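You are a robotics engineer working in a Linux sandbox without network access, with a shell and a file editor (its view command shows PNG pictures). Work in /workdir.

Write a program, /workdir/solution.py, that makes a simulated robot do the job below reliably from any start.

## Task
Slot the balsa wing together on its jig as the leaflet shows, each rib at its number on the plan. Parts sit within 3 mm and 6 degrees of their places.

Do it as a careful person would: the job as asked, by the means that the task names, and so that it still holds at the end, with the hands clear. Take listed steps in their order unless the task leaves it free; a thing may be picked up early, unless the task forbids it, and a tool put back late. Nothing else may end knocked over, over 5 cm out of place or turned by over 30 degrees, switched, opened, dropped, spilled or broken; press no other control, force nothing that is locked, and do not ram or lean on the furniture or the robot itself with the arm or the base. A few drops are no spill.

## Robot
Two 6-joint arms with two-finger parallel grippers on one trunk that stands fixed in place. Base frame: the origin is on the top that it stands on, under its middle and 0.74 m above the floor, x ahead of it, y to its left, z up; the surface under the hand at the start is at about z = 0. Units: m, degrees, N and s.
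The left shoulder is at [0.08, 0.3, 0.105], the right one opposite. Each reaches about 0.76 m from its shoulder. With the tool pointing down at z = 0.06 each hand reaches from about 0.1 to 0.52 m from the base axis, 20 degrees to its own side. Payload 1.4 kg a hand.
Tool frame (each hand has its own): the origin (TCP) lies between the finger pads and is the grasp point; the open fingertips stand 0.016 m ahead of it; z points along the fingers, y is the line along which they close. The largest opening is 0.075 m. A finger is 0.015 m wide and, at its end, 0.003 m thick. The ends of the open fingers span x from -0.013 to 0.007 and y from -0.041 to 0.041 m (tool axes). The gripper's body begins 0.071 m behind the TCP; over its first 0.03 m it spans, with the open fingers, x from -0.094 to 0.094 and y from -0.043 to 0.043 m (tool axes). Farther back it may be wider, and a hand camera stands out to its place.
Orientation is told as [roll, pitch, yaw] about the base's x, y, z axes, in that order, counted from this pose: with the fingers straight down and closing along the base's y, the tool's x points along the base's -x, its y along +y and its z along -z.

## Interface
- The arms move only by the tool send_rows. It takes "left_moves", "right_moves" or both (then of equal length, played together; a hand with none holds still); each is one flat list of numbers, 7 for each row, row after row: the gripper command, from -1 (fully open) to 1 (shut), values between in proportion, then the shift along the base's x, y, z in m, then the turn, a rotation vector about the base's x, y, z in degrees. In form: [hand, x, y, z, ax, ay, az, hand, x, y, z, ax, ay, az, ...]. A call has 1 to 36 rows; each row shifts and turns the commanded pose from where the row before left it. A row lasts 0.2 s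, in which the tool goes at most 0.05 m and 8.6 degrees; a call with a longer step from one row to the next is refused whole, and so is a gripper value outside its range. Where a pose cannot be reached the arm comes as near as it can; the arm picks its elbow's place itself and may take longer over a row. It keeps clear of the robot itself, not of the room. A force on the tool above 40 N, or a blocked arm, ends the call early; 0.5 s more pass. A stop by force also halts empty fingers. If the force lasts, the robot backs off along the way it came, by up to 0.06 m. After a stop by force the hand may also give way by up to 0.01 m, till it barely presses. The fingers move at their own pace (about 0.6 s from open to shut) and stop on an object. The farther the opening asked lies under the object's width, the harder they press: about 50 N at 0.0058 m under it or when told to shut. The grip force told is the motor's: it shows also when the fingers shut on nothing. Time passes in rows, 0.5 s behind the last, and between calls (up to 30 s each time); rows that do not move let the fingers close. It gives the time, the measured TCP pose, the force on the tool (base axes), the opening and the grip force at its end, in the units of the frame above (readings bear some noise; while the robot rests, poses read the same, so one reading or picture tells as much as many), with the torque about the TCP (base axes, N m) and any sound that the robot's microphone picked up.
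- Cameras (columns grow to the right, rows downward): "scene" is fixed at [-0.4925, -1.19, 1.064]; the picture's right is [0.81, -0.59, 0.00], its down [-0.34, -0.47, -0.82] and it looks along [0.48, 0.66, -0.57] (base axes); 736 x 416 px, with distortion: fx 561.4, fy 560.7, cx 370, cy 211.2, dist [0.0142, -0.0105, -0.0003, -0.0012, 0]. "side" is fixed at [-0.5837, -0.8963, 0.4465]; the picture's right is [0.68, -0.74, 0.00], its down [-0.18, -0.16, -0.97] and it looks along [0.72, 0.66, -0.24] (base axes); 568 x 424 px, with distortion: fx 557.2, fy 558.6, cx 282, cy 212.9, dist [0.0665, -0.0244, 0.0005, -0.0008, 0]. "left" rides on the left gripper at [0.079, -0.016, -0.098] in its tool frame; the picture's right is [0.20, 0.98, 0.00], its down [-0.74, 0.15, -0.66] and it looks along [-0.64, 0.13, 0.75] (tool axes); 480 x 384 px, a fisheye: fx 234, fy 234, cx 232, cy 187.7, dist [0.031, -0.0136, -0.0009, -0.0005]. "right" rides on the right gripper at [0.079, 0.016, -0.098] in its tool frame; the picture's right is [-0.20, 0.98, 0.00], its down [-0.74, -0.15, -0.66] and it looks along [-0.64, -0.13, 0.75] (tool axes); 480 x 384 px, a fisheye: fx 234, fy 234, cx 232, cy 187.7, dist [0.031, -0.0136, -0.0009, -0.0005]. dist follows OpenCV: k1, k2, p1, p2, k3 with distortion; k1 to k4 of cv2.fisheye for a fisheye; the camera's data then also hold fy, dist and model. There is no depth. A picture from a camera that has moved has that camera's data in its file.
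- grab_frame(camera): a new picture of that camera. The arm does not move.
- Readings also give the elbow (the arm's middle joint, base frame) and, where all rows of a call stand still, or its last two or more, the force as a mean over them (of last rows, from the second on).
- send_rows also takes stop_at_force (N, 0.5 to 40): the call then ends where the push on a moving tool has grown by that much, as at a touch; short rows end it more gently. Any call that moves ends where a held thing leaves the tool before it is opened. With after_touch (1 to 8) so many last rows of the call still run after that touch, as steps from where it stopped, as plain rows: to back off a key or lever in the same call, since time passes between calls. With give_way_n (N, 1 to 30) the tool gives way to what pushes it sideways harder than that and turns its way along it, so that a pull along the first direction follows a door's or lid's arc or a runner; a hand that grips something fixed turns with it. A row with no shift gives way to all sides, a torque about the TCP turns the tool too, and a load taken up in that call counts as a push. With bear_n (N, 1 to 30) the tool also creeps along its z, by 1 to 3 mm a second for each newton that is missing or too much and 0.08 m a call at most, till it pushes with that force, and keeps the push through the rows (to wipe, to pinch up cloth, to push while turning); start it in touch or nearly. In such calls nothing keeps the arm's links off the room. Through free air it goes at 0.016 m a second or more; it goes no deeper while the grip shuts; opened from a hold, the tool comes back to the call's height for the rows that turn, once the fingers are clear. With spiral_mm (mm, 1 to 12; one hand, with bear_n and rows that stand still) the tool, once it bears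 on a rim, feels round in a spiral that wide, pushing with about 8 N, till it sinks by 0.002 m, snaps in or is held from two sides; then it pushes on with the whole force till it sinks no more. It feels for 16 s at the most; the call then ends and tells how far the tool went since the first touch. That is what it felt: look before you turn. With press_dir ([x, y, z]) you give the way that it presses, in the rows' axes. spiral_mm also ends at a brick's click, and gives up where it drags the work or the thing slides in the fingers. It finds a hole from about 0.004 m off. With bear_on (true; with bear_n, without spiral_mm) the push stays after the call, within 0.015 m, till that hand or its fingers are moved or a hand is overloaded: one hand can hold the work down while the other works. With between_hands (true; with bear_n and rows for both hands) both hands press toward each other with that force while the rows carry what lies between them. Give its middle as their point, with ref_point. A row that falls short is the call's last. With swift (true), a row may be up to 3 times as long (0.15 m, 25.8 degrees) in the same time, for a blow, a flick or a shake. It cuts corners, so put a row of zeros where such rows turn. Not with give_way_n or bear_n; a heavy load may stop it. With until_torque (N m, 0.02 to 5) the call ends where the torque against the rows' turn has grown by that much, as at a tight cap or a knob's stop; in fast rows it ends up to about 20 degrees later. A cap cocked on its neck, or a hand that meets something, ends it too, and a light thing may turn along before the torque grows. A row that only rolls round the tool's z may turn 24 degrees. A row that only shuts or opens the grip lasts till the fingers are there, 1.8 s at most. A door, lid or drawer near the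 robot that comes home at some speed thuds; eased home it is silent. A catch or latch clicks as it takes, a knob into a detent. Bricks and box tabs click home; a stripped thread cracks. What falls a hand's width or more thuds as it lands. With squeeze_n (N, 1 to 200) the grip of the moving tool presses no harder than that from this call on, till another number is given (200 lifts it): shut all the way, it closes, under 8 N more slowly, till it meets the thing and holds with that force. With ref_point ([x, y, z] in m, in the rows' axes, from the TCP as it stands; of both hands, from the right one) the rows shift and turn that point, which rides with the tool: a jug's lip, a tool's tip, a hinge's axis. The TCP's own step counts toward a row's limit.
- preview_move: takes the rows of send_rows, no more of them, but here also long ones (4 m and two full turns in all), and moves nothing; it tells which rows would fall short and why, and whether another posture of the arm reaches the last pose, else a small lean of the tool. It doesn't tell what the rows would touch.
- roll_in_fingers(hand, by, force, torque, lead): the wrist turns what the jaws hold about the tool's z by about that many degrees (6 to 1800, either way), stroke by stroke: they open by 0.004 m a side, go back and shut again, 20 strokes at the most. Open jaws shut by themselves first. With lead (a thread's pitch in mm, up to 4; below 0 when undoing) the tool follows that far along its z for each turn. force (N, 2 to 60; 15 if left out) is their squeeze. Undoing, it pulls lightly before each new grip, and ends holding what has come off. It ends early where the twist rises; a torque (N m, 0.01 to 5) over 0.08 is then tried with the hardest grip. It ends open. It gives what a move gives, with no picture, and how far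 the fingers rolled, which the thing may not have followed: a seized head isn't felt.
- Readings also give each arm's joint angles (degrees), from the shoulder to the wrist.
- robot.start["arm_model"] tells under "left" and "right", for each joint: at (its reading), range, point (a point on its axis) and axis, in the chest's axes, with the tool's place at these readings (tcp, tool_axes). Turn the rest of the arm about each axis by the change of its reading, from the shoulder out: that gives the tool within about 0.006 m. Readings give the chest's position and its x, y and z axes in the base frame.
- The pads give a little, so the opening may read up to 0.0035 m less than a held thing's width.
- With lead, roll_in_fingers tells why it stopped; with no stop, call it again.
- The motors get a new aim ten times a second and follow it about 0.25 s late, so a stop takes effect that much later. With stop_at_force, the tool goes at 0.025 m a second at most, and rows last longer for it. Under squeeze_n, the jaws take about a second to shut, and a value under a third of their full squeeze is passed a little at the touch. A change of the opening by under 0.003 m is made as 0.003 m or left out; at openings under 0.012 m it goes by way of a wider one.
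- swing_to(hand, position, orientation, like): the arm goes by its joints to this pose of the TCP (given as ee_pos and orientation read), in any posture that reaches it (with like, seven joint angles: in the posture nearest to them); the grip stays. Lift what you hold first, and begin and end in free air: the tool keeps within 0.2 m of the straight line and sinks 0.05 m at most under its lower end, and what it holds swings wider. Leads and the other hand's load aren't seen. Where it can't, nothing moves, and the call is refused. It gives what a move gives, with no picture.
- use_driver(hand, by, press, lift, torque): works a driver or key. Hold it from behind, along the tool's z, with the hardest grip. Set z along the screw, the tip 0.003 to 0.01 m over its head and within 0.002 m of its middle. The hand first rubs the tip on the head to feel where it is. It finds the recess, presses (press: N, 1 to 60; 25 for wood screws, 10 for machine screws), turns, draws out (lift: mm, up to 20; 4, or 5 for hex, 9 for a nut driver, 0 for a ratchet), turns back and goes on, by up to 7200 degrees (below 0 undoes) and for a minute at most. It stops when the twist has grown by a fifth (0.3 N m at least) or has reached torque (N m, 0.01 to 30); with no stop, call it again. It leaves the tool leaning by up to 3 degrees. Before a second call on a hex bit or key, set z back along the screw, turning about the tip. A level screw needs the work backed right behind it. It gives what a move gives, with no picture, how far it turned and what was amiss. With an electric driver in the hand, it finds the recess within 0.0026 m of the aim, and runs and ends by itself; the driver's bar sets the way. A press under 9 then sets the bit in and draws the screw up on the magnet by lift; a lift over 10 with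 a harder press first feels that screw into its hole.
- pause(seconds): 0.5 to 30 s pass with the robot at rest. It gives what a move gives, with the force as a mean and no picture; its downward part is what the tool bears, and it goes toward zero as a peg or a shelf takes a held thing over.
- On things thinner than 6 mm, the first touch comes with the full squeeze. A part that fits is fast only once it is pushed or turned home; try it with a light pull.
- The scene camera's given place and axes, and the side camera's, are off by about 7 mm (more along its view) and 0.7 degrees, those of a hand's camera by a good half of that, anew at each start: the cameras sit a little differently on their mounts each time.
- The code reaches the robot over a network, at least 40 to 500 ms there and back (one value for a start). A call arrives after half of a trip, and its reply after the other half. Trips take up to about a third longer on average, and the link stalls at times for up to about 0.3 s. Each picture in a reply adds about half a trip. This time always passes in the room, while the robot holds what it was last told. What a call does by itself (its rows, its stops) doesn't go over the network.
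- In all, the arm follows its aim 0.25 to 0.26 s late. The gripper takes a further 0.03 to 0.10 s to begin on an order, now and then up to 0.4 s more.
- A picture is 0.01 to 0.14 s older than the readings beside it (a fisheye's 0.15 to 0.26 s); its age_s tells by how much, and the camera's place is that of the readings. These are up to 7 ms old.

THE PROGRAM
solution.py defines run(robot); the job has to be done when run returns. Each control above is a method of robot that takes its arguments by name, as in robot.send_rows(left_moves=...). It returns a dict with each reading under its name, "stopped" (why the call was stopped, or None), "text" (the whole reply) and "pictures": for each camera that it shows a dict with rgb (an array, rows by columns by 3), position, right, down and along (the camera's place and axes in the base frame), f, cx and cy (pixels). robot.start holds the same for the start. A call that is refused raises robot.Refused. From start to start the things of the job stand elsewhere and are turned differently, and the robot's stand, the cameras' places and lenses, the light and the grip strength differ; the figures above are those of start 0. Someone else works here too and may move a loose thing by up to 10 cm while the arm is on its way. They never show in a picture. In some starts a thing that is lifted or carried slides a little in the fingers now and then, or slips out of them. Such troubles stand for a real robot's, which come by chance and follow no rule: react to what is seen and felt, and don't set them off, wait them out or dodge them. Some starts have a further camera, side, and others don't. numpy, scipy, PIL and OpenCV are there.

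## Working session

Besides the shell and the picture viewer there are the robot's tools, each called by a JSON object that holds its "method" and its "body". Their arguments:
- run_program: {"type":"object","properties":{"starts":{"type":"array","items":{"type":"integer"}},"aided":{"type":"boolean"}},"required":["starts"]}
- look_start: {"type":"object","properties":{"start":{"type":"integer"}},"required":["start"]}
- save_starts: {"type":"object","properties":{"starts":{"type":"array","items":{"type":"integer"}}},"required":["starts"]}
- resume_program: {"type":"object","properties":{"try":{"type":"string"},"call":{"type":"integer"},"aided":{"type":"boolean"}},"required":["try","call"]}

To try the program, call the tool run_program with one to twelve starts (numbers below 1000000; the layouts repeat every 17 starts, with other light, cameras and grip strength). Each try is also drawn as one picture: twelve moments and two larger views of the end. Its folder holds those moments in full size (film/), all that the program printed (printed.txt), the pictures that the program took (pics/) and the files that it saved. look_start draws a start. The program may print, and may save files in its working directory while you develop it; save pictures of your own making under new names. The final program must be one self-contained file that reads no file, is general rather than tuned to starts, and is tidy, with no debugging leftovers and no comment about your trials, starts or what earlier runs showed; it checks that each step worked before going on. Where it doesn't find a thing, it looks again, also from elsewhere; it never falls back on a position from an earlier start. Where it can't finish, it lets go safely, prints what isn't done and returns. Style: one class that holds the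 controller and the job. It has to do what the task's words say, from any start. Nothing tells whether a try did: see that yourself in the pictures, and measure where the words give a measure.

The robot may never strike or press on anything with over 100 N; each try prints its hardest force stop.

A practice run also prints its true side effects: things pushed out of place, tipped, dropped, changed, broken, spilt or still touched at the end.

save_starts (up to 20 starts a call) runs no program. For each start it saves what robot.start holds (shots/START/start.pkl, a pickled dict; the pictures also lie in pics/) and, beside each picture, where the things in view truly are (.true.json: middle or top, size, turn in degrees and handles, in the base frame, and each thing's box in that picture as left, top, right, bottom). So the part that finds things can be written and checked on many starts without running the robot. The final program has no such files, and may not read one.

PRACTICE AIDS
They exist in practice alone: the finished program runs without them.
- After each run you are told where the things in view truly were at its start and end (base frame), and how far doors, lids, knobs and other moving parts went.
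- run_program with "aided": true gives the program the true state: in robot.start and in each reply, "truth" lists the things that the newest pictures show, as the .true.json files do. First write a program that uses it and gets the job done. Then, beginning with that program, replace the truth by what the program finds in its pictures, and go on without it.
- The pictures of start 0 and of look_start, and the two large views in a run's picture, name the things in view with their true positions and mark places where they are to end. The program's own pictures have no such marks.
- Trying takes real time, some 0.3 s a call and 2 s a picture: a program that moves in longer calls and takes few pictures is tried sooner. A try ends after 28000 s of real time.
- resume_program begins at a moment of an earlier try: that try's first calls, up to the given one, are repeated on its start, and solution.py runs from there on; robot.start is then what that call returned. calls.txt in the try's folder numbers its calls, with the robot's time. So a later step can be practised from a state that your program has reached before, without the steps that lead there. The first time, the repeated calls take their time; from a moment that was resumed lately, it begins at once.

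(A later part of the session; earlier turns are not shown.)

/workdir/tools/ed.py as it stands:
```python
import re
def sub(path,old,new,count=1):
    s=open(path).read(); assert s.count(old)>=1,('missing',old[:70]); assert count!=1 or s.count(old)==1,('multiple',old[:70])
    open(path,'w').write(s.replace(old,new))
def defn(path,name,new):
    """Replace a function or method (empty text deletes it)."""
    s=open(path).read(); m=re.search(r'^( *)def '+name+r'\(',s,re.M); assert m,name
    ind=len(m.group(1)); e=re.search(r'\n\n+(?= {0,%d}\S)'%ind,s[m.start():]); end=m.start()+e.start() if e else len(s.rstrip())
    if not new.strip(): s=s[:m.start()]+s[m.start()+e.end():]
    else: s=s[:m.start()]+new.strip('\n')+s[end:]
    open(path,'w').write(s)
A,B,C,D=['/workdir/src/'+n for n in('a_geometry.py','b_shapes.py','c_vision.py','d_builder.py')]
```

```bash
cd /workdir && cat src/d_builder.py
```

```text
# ------------------------------------------------------------- the builder

FIXTURES = ("jig", "rib rack", "stick rack")
TABLE = ((0.08, 0.72), (-0.6, 0.6))
SLACK = np.array([0.13, 0.09, 0.09, 0.12, 0.1, 0.13]) * DEG
SHAKE = np.array([0.5, 0.8, -0.8, 1.3, 1.3, 1.3]) * DEG
FULL_GAP = 75 * MM
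HEADROOM = 55 * MM
SQUEEZE = 20
PADS_GIVE = 0.7 * MM
OPENINGS = np.array([3, 5, 8, 14]) * MM
DETOUR = 2.5
ASKEW = 30 * MM
TRIM_STEP = np.repeat([6 * MM, 2 * DEG], 3)
LEAN = np.array([2.5 * MM, 2.5 * MM, 0, 0, 0, 0.6 * DEG])
FAR_END_UP = np.array([15 * MM, 0, 0, 0, -20 * DEG, 0])
NEAR_LIMIT = 0.15
LEAFLET_REACH = 0.24
MEETING = shift(0.3, 0, 0.14)
PLAY = (1, 0.3, 0.2), (1, 0.1, 0.2)
SLIDE = (3, 0.1, 1.2), (0.2, 2, 0.1)
SHOVE = (3, 2, 1.5), (2, 1, 1)
GRIPPER_BODY = np.array([(x, y, z) for x, z in ((-95, -50), (-45, -50), (10, -50), (60, -65), (105, -70))
                         for y in range(-45, 46, 9)]) * MM


def other_hand(hand):
    return HANDS[hand == HANDS[0]]


class WingBuilder:
    """The controller and the job. A step that goes wrong raises RuntimeError and is tried anew."""

    def __init__(self, robot):
        self.robot, self.reading, self.troubles = robot, robot.start, (RuntimeError, robot.Refused)
        self.parts, self.random = make_parts(), np.random.default_rng(0)
        self.shapes = {name: part.shape for name, part in self.parts.items()}
        self.shapes.update(zip(FIXTURES, (jig_shape(), rib_rack_shape(), stick_rack_shape())))
        self.fingers = {side: finger_shape(side) for side in (-1, 1)}
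        self.fine_grid, self.coarse_grid = make_grid(*TABLE, 1 * MM), make_grid(*TABLE, 4 * MM)
        unknowns = [*self.shapes, *map(" ".join, product(HANDS, ("foot", "offset", "slack", "camera")))]
        self.blocks = {name: slice(6 * index, 6 * index + 6) for index, name in enumerate(unknowns)}
        self.covariance = np.zeros((6 * len(unknowns),) * 2)
        self.things, self.last_seen, self.arms, self.far_limit, self.side = {}, {}, {}, 0.155, np.zeros(3)
        for hand in HANDS:
            picture, tool = robot.start["pictures"][hand], self.read_tool(hand)
            chain, mount = make_chain(robot.start, hand), inverse(tool) @ camera_pose(picture)
            self.arms[hand] = Record(chain=chain, lens=make_lens(picture), mount=mount, joints=chain.home,
                                     offset=np.zeros(6), slack=np.zeros(6), trim=np.zeros(6), command=tool,
                                     gap=FULL_GAP, parked=False)
            pivot = adjoint(shift(*chain.points[0]))
            self.believe(f"{hand} foot", None, np.eye(4), pivot @ doubt(3, (0.5, 0.8, 0)) @ pivot.T)
            self.believe(f"{hand} camera", hand, mount, doubt(3.5, 0.35))
            self.renew(f"{hand} offset", np.eye(6) * (2 * DEG) ** 2)
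            self.renew(f"{hand} slack", np.diag(SLACK ** 2))
        for one, other in product(HANDS, HANDS):
            self.covariance[self.blocks[f"{one} foot"], self.blocks[f"{other} foot"]] += doubt((30, 30, 0), (0, 0, 6))

    # ---- what is known

    def renew(self, name, covariance):
        block = self.blocks[name]
        self.covariance[block], self.covariance[:, block] = 0, 0
        self.covariance[block, block] = covariance

    def loosen(self, name, covariance):
        self.covariance[self.blocks[name], self.blocks[name]] += covariance

    def believe(self, name, parent, frame, covariance):
        """Take a thing to be at this pose in a fixture's or a hand's axes (None: the base's)."""
        self.things[name] = Record(parent=parent, frame=frame)
        self.renew(name, covariance)

    def forget(self, name):
        self.last_seen[name] = self.where(name)
        del self.things[name]

    def lose(self, name, reason):
        """End a step because a part isn't as believed; unless a hand holds it, it has to be sought anew."""
        if self.things[name].parent not in HANDS:
            self.forget(name)
        raise RuntimeError(reason)

    def locate(self, name):
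        """A pose in the base, and the step in its own axes that a change of each unknown makes."""
        if name is None:
            return np.eye(4), np.zeros((6, len(self.covariance)))
        if name in HANDS:
            arm = self.arms[name]
            tool, jacobian = forward(arm.chain, arm.joints + arm.offset + arm.slack)
            foot, slopes = self.locate(f"{name} foot")
            slopes = adjoint(inverse(tool)) @ slopes
            for kind in ("offset", "slack"):
                slopes[:, self.blocks[f"{name} {kind}"]] = adjoint(pose(axes=tool[:3, :3].T)) @ jacobian
            return foot @ tool, slopes
        thing = self.things[name]
        parent, slopes = self.locate(thing.parent)
        slopes = adjoint(inverse(thing.frame)) @ slopes
        slopes[:, self.blocks[name]] += np.eye(6)
        return parent @ thing.frame, slopes

    def relate(self, name, other):
        (frame, slopes), (origin, origin_slopes) = self.locate(name), self.locate(other)
        frame = inverse(origin) @ frame
        return frame, slopes - adjoint(inverse(frame)) @ origin_slopes

    def where(self, name, other=None):
        return self.relate(name, other)[0]

    def carried_by(self, parent):
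        return [name for name in ORDER if name in self.things and self.things[name].parent == parent]

    def absorb(self, slopes, firmness, pull, floor):
        """One update of the filter by a fit, which is trusted no further than the floor."""
        across = self.covariance @ slopes.T
        gain = across @ np.linalg.inv(np.eye(6) + firmness @ (slopes @ across + floor))
        change = gain @ pull
        self.covariance -= gain @ firmness @ across.T
        self.covariance = (self.covariance + self.covariance.T) / 2
        for name, thing in self.things.items():
            thing.frame = nudged(thing.frame, change[self.blocks[name]])
        for hand, arm in self.arms.items():
            arm.offset += change[self.blocks[f"{hand} offset"]]
            arm.slack += change[self.blocks[f"{hand} slack"]]

    def heights(self, without=None):
        """The height of what stands on the table, over the fine grid."""
        names = [name for name in self.shapes if name in self.things and name != without]
        return from_above([(self.shapes[name], self.where(name)) for name in names], self.fine_grid)[0]

    def obstacles(self, name):
        """The heights of all but this part, and of the room left for the leaflet that leans back behind the jig."""
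        heights = self.heights(without=name)
        x, y, _ = np.moveaxis(apply(self.where(None, "jig"), np.dstack([self.fine_grid.places, heights])), -1, 0)
        return np.maximum(heights, 2 * (x - self.far_limit) * (abs(y) < LEAFLET_REACH), dtype=np.float32)

    def height_at(self, heights, points):
        return lookup(heights, (points[..., :2] - self.fine_grid.origin) / self.fine_grid.cell)

    def buried(self, points, heights):
        """Whether most of these points lie well within other things."""
        return np.median(self.height_at(cv2.dilate(heights, None, iterations=2), points) - points[:, 2]) > 3 * MM

    # ---- seeing

    def sketch(self, view, trial=()):
        """Draw the fingers, the known things and those on trial (name: pose) as a view would show them."""
        base = inverse(view.camera)
        frames = dict({name: self.where(name) for name in self.shapes if name in self.things}, **dict(trial))
        placed = {name: (self.shapes[name], base @ frame) for name, frame in frames.items()}
        for side, shape in self.fingers.items():
            placed[side] = shape, self.where(view.hand, f"{view.hand} camera") @ shift(y=side * view.gap / 2)
        drawing = draw(view, placed, base[:3, 2])
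        view.clear = view.lens.inside & ~grown(covered(drawing, self.fingers) > 0, 4)
        return drawing

    def marks_of(self, view, drawing, names, frame):
        """The marks of drawn things, as those of one body with this pose in the camera."""
        found = [(edge_marks(view, drawing, name, view.lens.inside if name in self.fingers else view.clear),
                  inverse(frame) @ drawing.placed[name][1]) for name in names]
        found = [item for item in found if item[0]]
        return joined(found) if found else None

    def measure(self, view, name, marks, floor, least=0.38):
        """Fit marks that ride on a thing, and learn from the fit if it is a good one."""
        if not marks:
            return None
        frame, slopes = self.relate(name, f"{view.hand} camera")
        fit = fit_edges(view, marks, frame, slopes @ self.covariance @ slopes.T + floor)
        fit.good = fit.match > least and fit.surprise < 6 and fit.size > 8
        if fit.good:
            self.absorb(slopes, fit.firmness, fit.pull, floor)
            view.camera = self.where(f"{view.hand} camera")
        return fit

    def track(self, view):
        camera = f"{view.hand} camera"
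        held = self.carried_by(view.hand)
        fixtures = sorted((name for name in FIXTURES if name in self.things),
                          key=lambda name: norm(self.where(name, view.hand)[:3, 3]))
        drawing = self.sketch(view)
        for name in fixtures[:1]:
            marks = self.marks_of(view, drawing, [name] + self.carried_by(name), drawing.placed[name][1])
            self.measure(view, name, marks, doubt(0.3, 0.1))
            drawing = self.sketch(view)
        if not held:
            marks = self.marks_of(view, drawing, self.fingers, self.where(view.hand, camera))
            marks = marks and chosen(marks, marks["point"][:, 2] > -45 * MM)
            self.measure(view, view.hand, marks, doubt(0.4, 0.5))
        for name in fixtures + [name for name in ORDER if name in self.things]:
            if norm(drawing.placed[name][1][:3, 3]) < 0.4:
                self.measure(view, name, edge_marks(view, drawing, name, view.clear), doubt(0.1, 0.04))
        return view

    def snap(self, hand):
        view = make_view(self.robot.grab_frame(camera=hand)["pictures"][hand], self.arms[hand].lens)
        view.hand, view.gap, view.camera = hand, self.reading[f"{hand}_finger_gap"], self.where(f"{hand} camera")
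        return view

    def look(self, hand):
        return self.track(self.snap(hand))

    def try_place(self, views, members, frame, covariance):
        """Fit a group (name: pose in the group) to views from a guessed pose, without believing in it."""
        for share in (1, 0.2, 0.03):
            fits, left = [], covariance * share
            for view in views:
                drawing = self.sketch(view, {name: frame @ own for name, own in members.items()})
                seen = inverse(view.camera) @ frame
                marks = self.marks_of(view, drawing, members, seen)
                if marks:
                    fit = fit_edges(view, marks, seen, left)
                    fit.bare = bare_spots(view, drawing, list(members)[-1])
                    frame = view.camera @ fit.frame
                    left = np.linalg.inv(np.linalg.inv(left) + fit.firmness) + doubt(0.6, 0.15)
                    fits.append(fit)
        size = sum(fit.size for fit in fits)
        return Record(frame=frame, fits=fits, size=size, match=sum(fit.size * fit.match for fit in fits) / (size + 1e-9))

    def shows(self, view, name, leeway=0):
        """Whether a view bears out that a part is where it is believed to be, and not elsewhere within the leeway."""
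        drawing = self.sketch(view)
        marks, bare = edge_marks(view, drawing, name, view.clear), bare_spots(view, drawing, name)
        if not marks:
            return False
        fit, rival = (fit_edges(view, marks, drawing.placed[name][1], doubt(0.4, 0.1) + more) for more in (0, leeway))
        self.say('   shows', name, round(fit.match * 100), round(rival.match * 100), round(fit.size), bare.sum(), len(bare))
        return (fit.match > max(0.22 if bare.any() else 0.13, 0.75 * rival.match) and fit.size > 8
                and bare.sum() * self.parts[name].length < 16 * MM * len(bare))

    # ---- moving

    def read_tool(self, hand):
        return shift(*self.reading[f"{hand}_ee_pos"]) @ turn(*self.reading[f"{hand}_orientation"]) @ DOWN

    def bearing(self, hand):
        return self.reading[f"{hand}_contact_force"][2]

    def send(self, hand, commands, rest=2, **options):
        """Play commanded poses, one a row where a row can go that far, and some rows of rest."""
        arm, units = self.arms[hand], np.repeat([1, DEG], 3)
        poses = [arm.command, *commands]
        poses = np.array(poses + poses[-1:] * rest)
        steps = base_step(poses[:-1], poses[1:])
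        counts = rows_for(steps, 1.15).astype(int) + 1
        steps = np.repeat(steps / counts[:, None], counts, 0)
        for batch in np.split(steps, range(36, len(steps), 36)):
            rows = np.insert(batch / units, 0, 1 - 2 * arm.gap / FULL_GAP, 1)
            self.reading = self.robot.send_rows(**{f"{hand}_moves": rows.ravel().tolist()}, **options)
            arm.command, arm.parked = reduce(moved, batch, arm.command), False
            self.note_joints(hand)
            trouble = self.reading["stopped"] or ("out of reach" in self.reading["text"] and "a move fell short")
            if trouble:
                arm.command, arm.trim = self.read_tool(hand), np.zeros(6)
                raise RuntimeError(f"the {hand} arm stopped: {trouble}")

    def note_joints(self, hand):
        """Read an arm's joints; the farther they have turned, the less is left of what was known of their slack."""
        arm, block = self.arms[hand], self.blocks[f"{hand} slack"]
        earlier, arm.joints = arm.joints, backward(arm.chain, self.read_tool(hand))[0]
        kept = 0.94 * np.exp(-abs(arm.joints - earlier).max() / (40 * DEG))
        arm.slack *= kept
        self.covariance[block] *= kept
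        self.covariance[:, block] *= kept
        self.loosen(f"{hand} slack", np.diag(SLACK ** 2) * (1 - kept ** 2))
        self.loosen(f"{hand} offset", np.eye(6) * (0.01 * DEG) ** 2)

    def commands_for(self, hand, tools, shake=0):
        """What to command so that the tool truly gets to these poses; a shake frees the joints' friction."""
        arm = self.arms[hand]
        joints = backward(arm.chain, self.where(None, f"{hand} foot") @ tools)[0] - arm.offset - arm.slack
        joints += (shake * (-1) ** np.arange(len(tools)))[:, None] * SHAKE
        return within_reach(arm.chain, np.array([moved(tool, arm.trim) for tool in forward(arm.chain, joints)[0]]))

    def move(self, hand, *tools, speed=1.0, rest=2):
        """Go through these poses on straight lines, turning the way that the wrist can without dipping the load."""
        arm, commands = self.arms[hand], []
        corners = np.array([arm.command, *self.commands_for(hand, tools)])
        joints, share = backward(arm.chain, corners)[0], np.linspace(0, 1, 200)[:, None]
        for start, end, first, last in zip(corners, corners[1:], joints, joints[1:]):
< truncated lines 282-765 >
... step = np.array([np.interp(height, steps[:, 2], column) for column in steps.T])
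            return np.r_[step[:2], height, step[3:]] + descent.probe

        phases = np.linspace(0, np.pi, rows)[:, None]
        sways = wiggle * (2 * np.sin(phases)).clip(0, 1) * np.sin(phases * [10, 8, 0, 0, 0, 6]) * [1, 1, 0, 0, 0, 1.5 / reach]
        path = [moved(tools[0], on_way(height) + descent.lean + sway)
                for height, sway in zip(np.interp(range(rows), [-1, 2], [descent.level, level]), sways)]
        self.send(hand, self.commands_for(hand, path, (np.arange(rows)[::-1] / 4).clip(0, 0.6)), rest=0)
        step = base_step(tools[0], self.where(hand))
        lag = on_way(max(level, step[2] - MM)) - step
        descent.level, descent.lean = level, (descent.lean + 0.5 * lag).clip(-LEAN, LEAN)
        self.say('     down', round(level / MM, 1), mmdeg(step), 'lean', mmdeg(descent.lean)[[0, 1, 5]], 'W' * bool(wiggle), self.bearing(hand))
        return step[2], norm(lag[:2]) + abs(lag[5]) * reach

    def sink(self, hand, name, descent, height):
        """Let a held part down a little at a time till it bears on something. Gives the height at which it does."""
        stalls = 0
        while stalls < (1 if height < MM else 2 if self.bearing(hand) > 3.5 else 4) and height > -3 * MM:
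            earlier = height
            height = self.follow(hand, name, descent, height - (3.3 + 1.5 * stalls) * MM)[0]
            stalls = stalls + 1 if earlier - height < 0.6 * MM or self.bearing(hand) > 7 else 0
        return height

    def work_in(self, hand, name, descent, height, wiggle):
        """Wiggle a part under a light push, so that its notches find their mates, and let it down farther."""
        return self.sink(hand, name, descent, self.follow(hand, name, descent, height - 2 * MM, wiggle)[0])

    def ease(self, hand, name, descent, height):
        """Take the push off a part that is down. A plain stick is then slid up to the root stop."""
        self.follow(hand, name, descent, height - 0.5 * MM)
        if self.parts[name].plain and self.near_seat(name) and height < 4 * MM:
            tool, rootward, slide = self.where(hand), self.where("jig")[:3, 1], 5.5 * MM - self.parts[name].way[-1][1, 3]
            path = [pose(rootward * min(far * MM, slide)) @ tool for far in range(1, 19)]
            self.send(hand, self.commands_for(hand, path, 0.5), rest=0)
            self.say('   slid', mmdeg(base_step(tool, self.where(hand))), self.reading[hand + '_contact_force'])

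    def lower(self, hand, name, way, attempts):
        """Bring a held part down along its way. Where it stays on a rim: lift it, look, and try a little aside."""
        part = self.parts[name]

        def start():
            return way[0] @ inverse(self.things[name].frame)

        self.travel(hand, start())
        self.loosen(name, part_doubt(part, (3, 0, 0.3), (0, 0.3, 0)))
        before = self.things[name].frame
        self.watch(hand, name)
        self.say('   held', mmdeg(own_step(before, self.things[name].frame)))
        self.steer(hand, name, start, 2 * MM)
        descent = Record(way=way, level=way[0][2, 3] - way[-1][2, 3], lean=np.zeros(6), probe=np.zeros(6))
        for attempt in range(1, attempts + 1):
            for _ in range(3):
                height, lag = self.follow(hand, name, descent, descent.level - 0.7 * MM)
                if lag < 0.9 * MM:
                    break
            height = self.sink(hand, name, descent, height)
            if attempts > 1 and height > 1.2 * MM:
                height = self.work_in(hand, name, descent, height, min(1.6 + 0.6 * attempt, 3.4) * MM)
            self.say('   lowered', round(height / MM, 1), 'probe', mmdeg(descent.probe)[[0, 1, 5]], 'part', mmdeg(own_step(way[-1], self.where(name))), 'in hand', mmdeg(own_step(before, self.things[name].frame)))
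            if height < (1.8 + 0.7 * attempt) * MM or attempt == attempts:
                break
            descent.lean /= 2
            self.follow(hand, name, descent, height + 4.5 * MM)
            self.loosen(name, part_doubt(part, (0.3, 0, 0.3), (0, 0.7, 0)))
            self.watch(hand, name)
            descent.probe = self.random.normal(size=6) * [1, 1, 0, 0, 0, 2 / part.length] * 0.2 * MM * attempt
        self.ease(hand, name, descent, height)

    def press_home(self, hand, name):
        """Work a part that is on its way into the seat straight down, levelling it as it goes.

        The tip block is then drawn up to its stop, which makes room for the dowel's end.
        """
        seat, held = self.where("jig") @ self.parts[name].seat, self.things[name].frame
        step = base_step(seat @ inverse(held), self.where(hand))
        way = [moved(seat @ inverse(held), np.r_[0, 0, max(step[2], 3 * MM), step[3:5], 0]) @ held, seat]
        descent = Record(way=way, level=step[2], lean=np.zeros(6), probe=step * [1, 1, 0, 0, 0, 1])
        height = self.sink(hand, name, descent, step[2])
        descent.probe = np.zeros(6)
        for wiggle in (2.2 * MM, 3.4 * MM):
            height = self.work_in(hand, name, descent, height, wiggle) if height > 1.2 * MM else height
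        if name == "tip block":
            descent.probe[:3] = -2.5 * MM * seat[:3, 1]
            self.follow(hand, name, descent, height - 1.5 * MM)
        self.ease(hand, name, descent, height)

    def touch(self, name):
        """Bring shut fingers down to a part's top, so that it will go along with them. Gives the hand."""
        part = self.parts[name]
        grips = shift(z=2 * part.shape.middle[2] - apply(part.grips[0], [-3 * MM, 0, FINGERTIP])[2]) @ part.grips
        costs = [self.effort(hand, self.where("jig") @ part.seat @ grips) + part.costs for hand in HANDS]
        hand, grip = np.unravel_index(np.argmin(costs), np.shape(costs))
        hand, grip = HANDS[hand], grips[grip]

        def aim(height):
            frame, top = self.where(name), shift(*part.shape.middle * [1, 1, 2])
            return shift(z=height) @ levelled(frame @ top) @ inverse(top) @ grip

        self.arms[hand].gap = 3 * MM
        self.travel(hand, aim(0))
        self.steer(hand, name, lambda: aim(8 * MM), 1.6 * MM)
        self.believe(name, hand, inverse(grip), doubt(1, 1))
        return hand

    def give_up_hold(self, hand, name):
        """Set the fingers to open a little, for the next part may be close, and expect the part to settle."""
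        part, frame = self.parts[name], self.where(name, "jig")
        misses = [norm(own_step(end, frame)[[part.across, 2]]) for end in (part.seat, part.seat @ part.way[-1])]
        if self.near_seat(name) and min(misses) < 3 * MM:
            frame = part.seat
        tilts = 1 + part.width / (6 * MM), 7 * MM / part.length / DEG, 0.5
        self.believe(name, "jig", frame, part_doubt(part, (2, 1, 1.5), tilts))
        openings = OPENINGS[:1] if name == "tip block" and self.near_seat(name) else OPENINGS[1:-1]
        self.arms[hand].gap = self.gap_for(name, self.where(hand), openings)

    def release(self, hand, name):
        """Take the strain off the arm, open, and draw the fingers out along their length."""
        tool = self.where(hand)
        self.send(hand, self.commands_for(hand, [tool]), rest=0)
        self.give_up_hold(hand, name)
        self.send(hand, [], rest=3)
        self.move(hand, tool @ shift(z=-20 * MM), speed=0.15, rest=0)
        self.move(hand, self.raised(hand, self.where(hand)), rest=0)

    def recover(self, hand):
        """After trouble: let go of what is in its notches or isn't truly held, rise, and come to rest in free air."""
        arm = self.arms[hand]
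        for name in self.carried_by(hand):
            if self.near_seat(name, 8 * MM):
                self.give_up_hold(hand, name)
            elif not self.holds(hand, name):
                self.forget(name)
        if arm.gap == 0 and not self.carried_by(hand):
            arm.gap = min(FULL_GAP, self.reading[f"{hand}_finger_gap"] + OPENINGS[-1])
        for _ in range(3):
            try:
                self.send(hand, [], rest=3)
                self.move(hand, self.raised(hand, self.where(hand)), speed=0.3)
                self.settle(hand, shift(z=15 * MM) @ self.in_lane(hand, self.raised(hand, self.where(hand))))
                arm.command, arm.trim = self.read_tool(hand), np.zeros(6)
                return
            except self.troubles as trouble:
                print(trouble)

    def near_seat(self, name, limit=12 * MM):
        """Whether all of a part's middle line lies this close to its place in the seat."""
        part = self.parts[name]
        misses = norm(apply(self.where(name, "jig") - part.seat, part.spine)) if name in self.things else np.inf
        return np.max(misses) < limit + part.width / 4

    def seated(self, name, limit=2.6 * MM):
        """Whether a part lies in its seat; close to it, the notches rule out what a view leaves open sideways."""
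        part = self.parts[name]
        if part.plain and self.where(name, "jig")[1, 1] + self.where(name, "stick rack")[1, 1] / 2 < 0:
            self.believe(name, None, self.where(name) @ about_middle(part.shape, turn(yaw=180)), doubt(1, 0.5))
        frame, slopes = self.relate(name, "jig")
        step, covariance, guided = own_step(part.seat, frame), slopes @ self.covariance @ slopes.T, [part.across, 5]
        notched = step - covariance[:, guided] @ np.linalg.solve(covariance[np.ix_(guided, guided)], step[guided])
        free, notched = (norm(s[:3] + np.cross(s[3:], part.shape.corners)).max() for s in (step, notched))
        self.say('state', name, mmdeg(step), round(free / MM, 1), round(notched / MM, 1), 'truth', self.truly(name))
        return free < 6 * MM and min(free, notched) < limit

    def carry(self, hand, name, rest):
        """Take a held part to its seat, or to a rest; after trouble, once more if it is still held."""
        part = self.parts[name]
        for last in (False, True):
            try:
                if rest is None:
                    return self.lower(hand, name, self.where("jig") @ part.seat @ part.way, 6)
                return self.lower(hand, name, [shift(z=8 * MM) @ rest, rest], 1)
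            except self.troubles as trouble:
                self.say('TROUBLE', trouble)
                self.recover(hand)
                if last or not self.carried_by(hand):
                    raise

    def put_down(self, hand):
        """Set what a hand still holds on the nearest free place, or else on the flat end of the stick rack."""
        for name in self.carried_by(hand):
            grip = self.stance(name, self.where(hand)).on_floor @ inverse(self.things[name].frame)
            rests = self.rests(name, self.obstacles(name)) or [self.where("stick rack") @ STICK_BERTHS[2]]
            tools = np.array(rests) @ grip
            distances = norm(tools[:, :3, 3] - self.where(hand)[:3, 3])
            tool = tools[(self.spare(hand, tools)[0].clip(max=10) - 10 * distances).argmax()]
            self.travel(hand, tool)
            for height in np.arange(20, -5, -3) * MM:
                self.move(hand, shift(z=height) @ tool, speed=0.2, rest=0)
                if self.bearing(hand) > 4:
                    break
            self.release(hand, name)

    def check(self, name):
        """Look at a part; where it is near its seat but not plainly in it, look from elsewhere too.

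        A notched stick that isn't in may be the wrong way round or a notch off, so its pose is then found anew.
        """
        views = [self.watch(self.inspect(name), name)]
        if self.near_seat(name, ASKEW) and not self.seated(name, 1.3 * MM):
            views.append(self.watch(self.inspect(name, afresh=True), name))
            if name in ORDER[:3] and not self.seated(name):
                self.find(name, views)

    def fit(self, name, press=False):
        """Bring a part into its seat from wherever it is, unless a look shows it there and it needs no press.

        One that has stuck on its way in is pressed home. If that doesn't help, it is taken out and put in anew, unless
        later parts are in, which would come out with it.
        """
        part, pressed, failures = self.parts[name], False, 0
        for _ in range(12):
            try:
                for hand in HANDS:
                    self.put_down(hand)
                if name not in self.things:
                    self.find(name)
                if self.things[name].parent == "jig" or self.near_seat(name):
                    self.check(name)
                if self.seated(name) and (pressed or not press):
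                    self.believe(name, "jig", part.seat, part_doubt(part, *PLAY))
                    return
                if self.stance(name) is not part:
                    self.stand_up(name)
                    continue
                built_in = any(map(self.near_seat, ORDER[ORDER.index(name) + 1:]))
                hemmed_in = name == "tip block" and self.where(name, "jig")[2, 1] < 0.15
                pressed = self.near_seat(name, ASKEW) if built_in else self.near_seat(name) and (hemmed_in or not pressed)
                if pressed and name == "tip block":
                    hand = self.touch(name)
                else:
                    hand, grip, rest = self.plan(name, failures)
                    self.grasp(hand, name, grip)
                if pressed:
                    self.press_home(hand, name)
                else:
                    self.lift(hand, name)
                    self.carry(hand, name, rest)
                self.release(hand, name)
            except self.troubles as trouble:
                self.say('TROUBLE', trouble)
                print(trouble)
                failures += 1
                for hand in HANDS:
                    if not self.arms[hand].parked:
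                        self.recover(hand)
        raise LookupError(f"the {name} doesn't go into its seat")

    def run(self):
        """Fit the parts in the leaflet's order. Go over the ribs before a stick is laid on them, and over all at the end."""
        left_to_do = list(ORDER)
        try:
            self.survey()
            for name in ORDER:
                for rib in RIBS if self.parts[name].plain else ():
                    self.fit(rib)
                self.fit(name, press=name == "tip block")
                left_to_do.remove(name)
            for name in ORDER[1:-1]:
                self.fit(name)
            print("The wing is slotted together.")
        except (LookupError, *self.troubles) as trouble:
            print(f"Not done, for {trouble}. Left to fit: {', '.join(left_to_do) or 'nothing'}.")
        for hand in HANDS:
            try:
                self.put_down(hand)
                self.park(hand)
            except self.troubles as trouble:
                print(trouble)


def mmdeg(s): return np.asarray(s) / np.repeat([MM, DEG], 3)


def run(robot):
    WingBuilder(robot).run()
```

```bash
cd /workdir && cat /tmp/e4.py; cat dev/stub_tip.py; cat mkfinal; cat tools/dl.sh
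```

```text
import sys; sys.path.insert(0,'/workdir/tools')
from ed import *
sub(D,"for far in range(1, 12)]","for far in range(1, 19)]")
sub(D,'''        """Work a part that stuck on its way into the seat straight down, levelling it as it goes."""
''','''        """Work a part that is on its way into the seat straight down, levelling it as it goes.

        The tip block is then drawn up to its stop, which makes room for the dowel's end.
        """
''')
sub(D,'''            height = self.work_in(hand, name, descent, height, wiggle) if height > 1.2 * MM else height
''','''            height = self.work_in(hand, name, descent, height, wiggle) if height > 1.2 * MM else height
        if name == "tip block":
            descent.probe[:3] = -2.5 * MM * seat[:3, 1]
            self.follow(hand, name, descent, height - 1.5 * MM)
''')
sub(D,'''        if self.near_seat(name) and norm(own_step(part.seat @ part.way[-1], frame)[[part.across, 2]]) < 3 * MM:
            frame = part.seat
''','''        misses = [norm(own_step(end, frame)[[part.across, 2]]) for end in (part.seat, part.seat @ part.way[-1])]
        if self.near_seat(name) and min(misses) < 3 * MM:
            frame = part.seat
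''')
sub(D,"    def fit(self, name):","    def fit(self, name, press=False):")
sub(D,'''from wherever it is, unless a look shows it there.
''','''from wherever it is, unless a look shows it there and it needs no press.
''')
sub(D,'''                if self.seated(name):
                    self.believe(name, "jig", part.seat''','''                if self.seated(name) and (pressed or not press):
                    self.believe(name, "jig", part.seat''')
sub(D,'''                self.fit(name)
                left_to_do.remove''','''                self.fit(name, press=name == "tip block")
                left_to_do.remove''')
import sys; sys.path.insert(0,'/workdir/dev')
from debug import *
def job(b):
    b.fit('tip block',press=True); b.fit('rib 9'); b.fit('dowel'); b.fit('top spar'); b.fit('tip block')
def run(robot):
    t=robot.start['time_s']
    st,n=min(((608,666),(617,546),(616,561),(612,590)),key=lambda c:abs(float(open(f'/workdir/runs/042_start{c[0]}/calls.txt').read().splitlines()[c[1]-1].split()[1])-t))
    go(robot,job,resume=(42,st,n))
#!/bin/sh
# builds the self-contained program
cd /workdir && ./mk && python - <<'P'
import re
s=open('dev/wing.py').read()
s=''.join(l for l in s.splitlines(True) if 'self.say(' not in l and not l.strip().startswith('before = self.things'))
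s=re.sub(r'def mmdeg.*\n\n\n','',s)
open('final.py','w').write(s); compile(s,'final.py','exec')
print(len(s.splitlines()),'lines; longest',max(map(len,s.splitlines())))
P
#!/bin/bash
# dl.sh run start from to pattern
f=$(printf "/workdir/runs/%03d_start%s/dbg.txt" $1 $2)
awk -v a=$3 -v b=$4 '{n=substr($1,2)+0; if(n>=a&&n<=b) print}' $f | grep -E "$5" | sed -E 's/([0-9]\.[0-9])[0-9]+([] ,])/\1\2/g; s/ +/ /g; s/\[ /[/g; s/ \]/]/g' | cut -c1-${6:-150}
```

```bash
cd /workdir && sed -n 280,540p src/d_builder.py
```

```text
        for start, end, first, last in zip(corners, corners[1:], joints, joints[1:]):
            frames = forward(arm.chain, first + (last - first) * share)[0]
            frames[:, :3, 3] = start[:3, 3] + (end[:3, 3] - start[:3, 3]) * share
            lows = self.lowest(hand, frames)
            frames[:, 2, 3] += (min(lows[0], lows[-1]) - lows).clip(0)
            frames = within_reach(arm.chain, frames)
            rows = np.cumsum(rows_for(base_step(frames[:-1], frames[1:]), speed))
            commands += list(frames[1:][np.searchsorted(rows, np.linspace(0, rows[-1], int(rows[-1]) + 2)[1:])])
        self.send(hand, commands, rest)

    def settle(self, hand, tool):
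        """Go to a pose near by and shake the joints free of their friction."""
        self.move(hand, tool, speed=0.3, rest=0)
        self.send(hand, self.commands_for(hand, [tool] * 10, np.linspace(1.2, 0, 10)))

    def lowest(self, hand, tools):
        """The height of the lowest point of the fingertips and what they hold, at each of these poses."""
        load = [apply(self.things[name].frame, self.shapes[name].corners) for name in self.carried_by(hand)]
        return (tools[..., 2, :3] @ np.vstack([[0, 0, FINGERTIP], *load]).T).min(-1) + tools[..., 2, 3]

    def raised(self, hand, tool):
        """A pose lifted till the hand and its load clear everything on the table."""
        return shift(z=max(0, HEADROOM - self.lowest(hand, tool))) @ tool

    def in_lane(self, hand, tool):
        """A pose shifted to where the hand and its load can turn between the robot and the leaflet."""
        jig, middle, radius = self.where("jig"), tool[:3, 3], 0.06
        for name in self.carried_by(hand):
            middle = apply(tool @ self.things[name].frame, self.shapes[name].middle)
            radius = self.parts[name].length / 2
        back = min(0, self.far_limit - radius - apply(inverse(jig), middle)[0])
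        return shift(max(back, NEAR_LIMIT + radius - middle[0])) @ tool

    def travel(self, hand, tool):
        """Go over everything to above a pose, with the other arm out of the way.

        A stick is carried with its far end up, where the leaflet leaves more room.
        """
        self.park(other_hand(hand))
        start, end = self.raised(hand, self.where(hand)), self.raised(hand, tool)
        far = "jig" in self.things and norm(base_step(start, end) / np.repeat([0.05, 15 * DEG], 3)) > 1
        tilt = FAR_END_UP * any(name in STICKS for name in self.carried_by(hand))
        lane = [self.raised(hand, moved(self.in_lane(hand, corner), tilt)) for corner in (start, end) if far]
        self.move(hand, start, *lane, end)

    def aside(self, hand, x, y, z, yaw=0):
        """A pose with the fingers down; y and yaw count toward the hand's own side."""
        side = np.sign(self.arms[hand].chain.points[0, 1])
        return shift(x, side * y, z) @ turn(yaw=side * yaw) @ DOWN

    def park(self, hand):
        if not self.arms[hand].parked:
            self.move(hand, self.raised(hand, self.where(hand)), self.aside(hand, 0.24, 0.42, 0.13, 30))
            self.arms[hand].parked = True

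    def spare(self, hand, tools):
        """For these poses: how many degrees an arm's joints have to spare, and its elbow's bend."""
        arm = self.arms[hand]
        joints, reached = backward(arm.chain, self.where(None, f"{hand} foot") @ tools)
        joints -= arm.offset
        spare = np.minimum(joints - arm.chain.limits[0], arm.chain.limits[1] - joints).min(-1) / DEG
        return np.where(reached, spare, -20), joints[..., 2] / DEG

    def effort(self, hand, tools):
        """How awkward these poses are for an arm; infinite where it has no room to spare."""
        spare, elbow = self.spare(hand, tools)
        return np.where((spare > 5) & (elbow > 20), (2.4 - spare / 6).clip(0) ** 2 + (2 - elbow / 35).clip(0) ** 2, np.inf)

    def off_the_feet(self, places):
        """Those of these poses that aren't close to where an arm stands."""
        feet = np.array([arm.chain.points[0, :2] for arm in self.arms.values()])
        return [place for place in places if norm(feet - place[:2, 3]).min() > 0.17]

    # ---- finding things

    def chart(self, views, heights, part=None):
        """A top view without the wood that known parts explain or that can't be this part's."""
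        known = [name for name in ORDER if name in self.things]
        for view in views:
            explained = covered(self.sketch(view), known) > 0
            view.explained = grown(explained | other_wood(view, part.shape) if part else explained, 2)
        return mosaic(views, self.coarse_grid, heights + np.zeros(self.coarse_grid.places.shape[:2]))

    def best_views(self, views, name, frame):
        return sorted(views, key=lambda view: -visibility(view.lens, view.clear, view.camera, self.shapes[name], frame))

    def inspect(self, name, afresh=False):
        """Bring an open hand to where its camera sees a part best; afresh, from another side than last time."""
        shape, frame = self.shapes[name], self.where(name)
        middle = apply(frame, shape.middle)
        tools = [shift(*middle[:2]) @ turn(yaw=yaw) @ shift(x, y, 0.09) @ DOWN
                 for x, y, yaw in product(np.arange(-0.15, 0.1, 0.04), np.arange(-0.16, 0.17, 0.04), range(-150, 151, 30))]
        tools, options = np.array([tool for tool in self.off_the_feet(tools) if 0.17 < tool[0, 3] < 0.43]), []
        tools = tools[self.clashes(shift(z=-25 * MM) @ tools, FULL_GAP, self.obstacles(name)) == 0]
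        for hand, arm in self.arms.items():
            for tool, effort in zip(tools, self.effort(hand, tools)):
                camera = tool @ arm.mount
                if effort < np.inf and not (afresh and self.side @ unit(camera[:3, 3] - middle) > 0.85):
                    merit = visibility(arm.lens, arm.clear, camera, shape, frame)
                    options.append((merit / (4 + arm.parked + effort), hand, tool))
        _, hand, tool = max(options, key=lambda option: option[0])
        self.arms[hand].gap, self.side = FULL_GAP, unit((tool @ self.arms[hand].mount)[:3, 3] - middle)
        self.travel(hand, tool)
        return hand

    def sweep(self, hand, attempt=0):
        """Look over a hand's half of the table, from other places at each attempt."""
        views, wander = [], self.random.uniform(-1, 1, (4, 4)) * [0.02, 0.05, 0.01, 20] * bool(attempt)
        self.arms[hand].gap = FULL_GAP
        for place in wander + [(0.27, 0.05, 0.13, 0), (0.36, 0.1, 0.1, -80), (0.35, 0.24, 0.12, -80), (0.34, 0.38, 0.12, 0)]:
            self.travel(hand, self.where(f"{hand} foot") @ self.aside(hand, *place))
            views.append(self.look(hand))
        return views

    def find_fixture(self, name, views):
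        """Seek the jig, or a rack with its parts in it, in these views.

        The sticks look much alike one notch farther on, so those places are weighed against each other in the same views.
        """
        members = {name: np.eye(4), **RACKS.get(name, {})}
        guesses = likely_places([(self.shapes[member], frame) for member, frame in members.items()],
                                *self.chart(views, 15 * MM), self.coarse_grid, [0, 1] if name in RACKS else [1, 2], 3)
        trials = [self.try_place(self.best_views(views, name, frame)[:1], members, frame, doubt(7, 2))
                  for frame in guesses]
        self.say(name, [(round(t.match, 2), round(t.size), (t.frame[:3, 3] * 1e3).round()) for t in trials])
        trials = [trial for trial in trials if trial.match > (0.2 if name in RACKS else 0.5) and trial.size > 100]
        best = max(trials, key=lambda trial: trial.size * (trial.match - 0.15), default=None)
        if best and name == "stick rack":
            views = self.best_views(views, name, best.frame)[:2]
            best = max((self.try_place(views, members, best.frame @ shift(y=notches * STATIONS.step * MM), doubt(4, 1))
                        for notches in (-1, 0, 1)), key=lambda trial: trial.match)
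        if best and name not in self.things:
            level = shift(z=-best.frame[2, 3]) @ levelled(best.frame)
            self.believe(name, None, level, doubt((2, 2, 0.2), (0.05, 0.05, 0.7)) * (name in RACKS))
            for member, frame in RACKS.get(name, {}).items():
                self.believe(member, name, frame, part_doubt(self.parts[member], *PLAY))
        return best

    def calibrate(self, hand):
        """Find the jig, by which all places are reckoned, and learn an arm's errors from looks at it."""
        arm = self.arms[hand]
        for x, y in ((0.26, 0.06), (0.24, -0.02), (0.26, 0.2), (0.34, 0.1), (0.2, 0.1), (0.3, 0.35)):
            self.travel(hand, self.aside(hand, x, y, 0.12))
            view = self.snap(hand)
            trial = self.find_fixture("jig", [view])
            if trial:
                break
        else:
            raise RuntimeError("the jig isn't to be seen")
        fit, arm.clear = trial.fits[0], view.clear
        for floor in (doubt(6, 2), doubt(2, 0.6), doubt(0.7, 0.2)):
            frame, slopes = self.relate("jig", f"{hand} camera")
            self.absorb(slopes, fit.firmness, fit.firmness @ own_step(frame, fit.frame), floor)
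        for *place, gap in ((0, 0.08, 0.07, 0, 20), (0.04, 0.04, 0.08, -45, 50), (0.04, 0.05, 0.11, -90, 20)):
            arm.gap = gap * MM
            self.travel(hand, self.where("jig") @ self.aside(hand, *place))
            self.look(hand)

    def number_ribs(self, views):
        """Tell the ribs in the rack apart by where their tails end. Gives those that aren't among them."""
        reach, wood, looks = np.arange(66, 110, 0.5), 0, 0
        line = np.stack(np.broadcast_arrays(reach, np.arange(-2, 3)[:, None], 7), -1) * MM
        for view in views:
            rack = inverse(view.camera) @ self.where("rib rack")
            pixels = project(view.lens, np.array([apply(rack @ slot, line) for slot in RIB_SLOTS]))
            clear = lookup(view.clear, pixels).all(1)
            wood, looks = wood + resample(view.traits[..., 0], pixels).max(1) * clear, looks + clear
        tails = reach[0] + (wood / looks.clip(1)).sum(1) / 2 - 1
        misses = abs(tails - rib_tail(np.arange(1, 10))[:, None]).clip(0, 3)
        slots = linear_sum_assignment(misses)[1]
        self.say('tails', slots, tails[slots] - rib_tail(np.arange(1, 10)))
        for name, slot in zip(RIBS, slots):
            self.believe(name, "rib rack", RIB_SLOTS[slot], part_doubt(self.parts[name], *PLAY))
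        return [name for name, miss, slot in zip(RIBS, misses, slots) if miss[slot] > 2.5]

    def find_rack(self, rack, views):
        for attempt in range(1, 5):
            if self.find_fixture(rack, views):
                views = [self.look(self.inspect(name)) for name in list(RACKS[rack])[1::3]]
                unmatched = self.number_ribs(views) if rack == "rib rack" else []
                absent = [name for name in RACKS[rack]
                          if name in unmatched or not any(self.shows(view, name) for view in views)]
                itself = self.try_place(views, {rack: np.eye(4)}, self.where(rack), doubt(1, 0.3))
                found = itself.match > 0.17 and len(absent) <= 0.6 * len(RACKS[rack])
                self.say('absent', absent, round(itself.match, 2))
                for name in absent if found else [rack, *RACKS[rack]]:
                    del self.things[name]
                if found:
                    return views
            views = [view for hand in HANDS for view in self.sweep(hand, attempt)]
        raise LookupError(f"the {rack} isn't to be seen")

    def try_part(self, views, name, frame, ground=None):
        """Fit a part to views from a guessed pose, and score the fit; a stick is tried either way round.

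        Where the ground's heights are given, the guess is a rough one.
        """
        part, views = self.parts[name], self.best_views(views, name, frame)
        if ground is not None:
            covariance = part_doubt(part, (20, 5, 6), (0.3, 1 / part.length, 1 / part.length))
            frame = fit_wood(views[:4], part.shape, frame, covariance, partial(self.height_at, ground))
            if fresh_wood(views[:2], apply(frame, part.spine)) < 0.25:
                return []
        covariance = part_doubt(part, (3, 1.5, 1.5), (1 + part.width / (8 * MM), 0.3 / part.length, 1))
        trials = [self.try_place(views[:2], {name: np.eye(4)}, frame, covariance)]
        if name in STICKS and trials[0].match > 0.25:
            first, slides = trials.pop().frame, np.arange(-48, 49) * MM
            for frame in (first, first @ about_middle(part.shape, turn(yaw=180))):
                scores = sum(slide_scores(view, edge_marks(view, self.sketch(view, {name: frame}), name, view.clear),
                                          inverse(view.camera) @ frame, slides) for view in views[:2])
                self.say('   cand slide', slides[scores.argmax()] / MM, scores.max().round(1), np.median(scores).round(1))
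                frame = frame @ shift(y=slides[scores.argmax()])
                trials.append(self.try_place(views[:2], {name: np.eye(4)}, frame, doubt(1.5, 0.7)))
        for trial in trials:
            bare = np.concatenate([[1]] + [fit.bare for fit in trial.fits])
            fresh = fresh_wood(views[:2], apply(trial.frame, part.spine))
            trial.score = trial.size * (trial.match - 0.25) * min(1, 0.5 + fresh) - bare.sum() / 5
            trial.good = trial.match > 0.3 + 4 / (trial.size + 1) and bare.mean() * part.length < 16 * MM
            self.say('   cand', name, round(trial.score, 1), (trial.frame[:3, 3] * 1e3).round(), round(np.arctan2(trial.frame[1, 0], trial.frame[0, 0]) / DEG), round(trial.match, 2), round(trial.size), bare.sum(), len(bare), round(fresh, 2))
        return [trial for trial in trials if trial.good]

    def spot(self, name, views):
        """Seek a part in the wood that no other part explains: where it is believed to be, or else all over.

        One that was lost may lean on something or lie on its side.
        """
        part, grid, all_over = self.parts[name], self.coarse_grid, name not in self.things
        if not all_over:
            self.forget(name)
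        likely = [self.last_seen[name]] + [self.where("jig") @ part.seat] * all_over if name in self.last_seen else []
        heights, guesses = self.heights(), list(likely)
        bed = cv2.morphologyEx(heights, cv2.MORPH_CLOSE, np.ones((41, 41), np.uint8))
        ground = cv2.morphologyEx(heights, cv2.MORPH_OPEN, np.ones((15, 15), np.uint8))
        chart = self.chart(views, self.height_at(bed, grid.places) + part.shape.middle[2], part)
        if all_over:
            guesses += [shift(z=np.percentile(self.height_at(bed, apply(frame, part.shape.corners)), 70)) @ frame
                        for frame in likely_places([(part.shape, np.eye(4))], *chart, grid, [0], 5)]
        trials = [trial for frame in likely for trial in self.try_part(views, name, frame)]
        for frame, angle in product(guesses, np.linspace(-90, 90, 9) if all_over and likely and part.sides else [0]):
            trials += self.try_part(views, name, frame @ rolled(part.shape, angle), ground)
        trials = [trial for trial in trials if not self.buried(apply(trial.frame, part.spine), heights)]
        if trials:
            best = max(trials, key=lambda trial: trial.score)
            self.believe(name, None, best.frame, part_doubt(part, (1.5, 1, 1), (1, 0.7, 0.7)))
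        return bool(trials)

    def find(self, name, views=()):
        """Seek a part in the views at hand and then all over the table, and make sure of it by a look of its own."""
        for attempt in range(5):
            if views and self.spot(name, views):
                if self.spot(name, [self.look(self.inspect(name, afresh=attempt > 1)), *views]):
                    return
            views = [view for hand in HANDS for view in self.sweep(hand, attempt)]
        raise LookupError(f"the {name} isn't to be seen")

    def survey(self):
        views = []
        for hand in HANDS:
            self.calibrate(hand)
            views += self.sweep(hand)
        for rack in reversed(RACKS):
```

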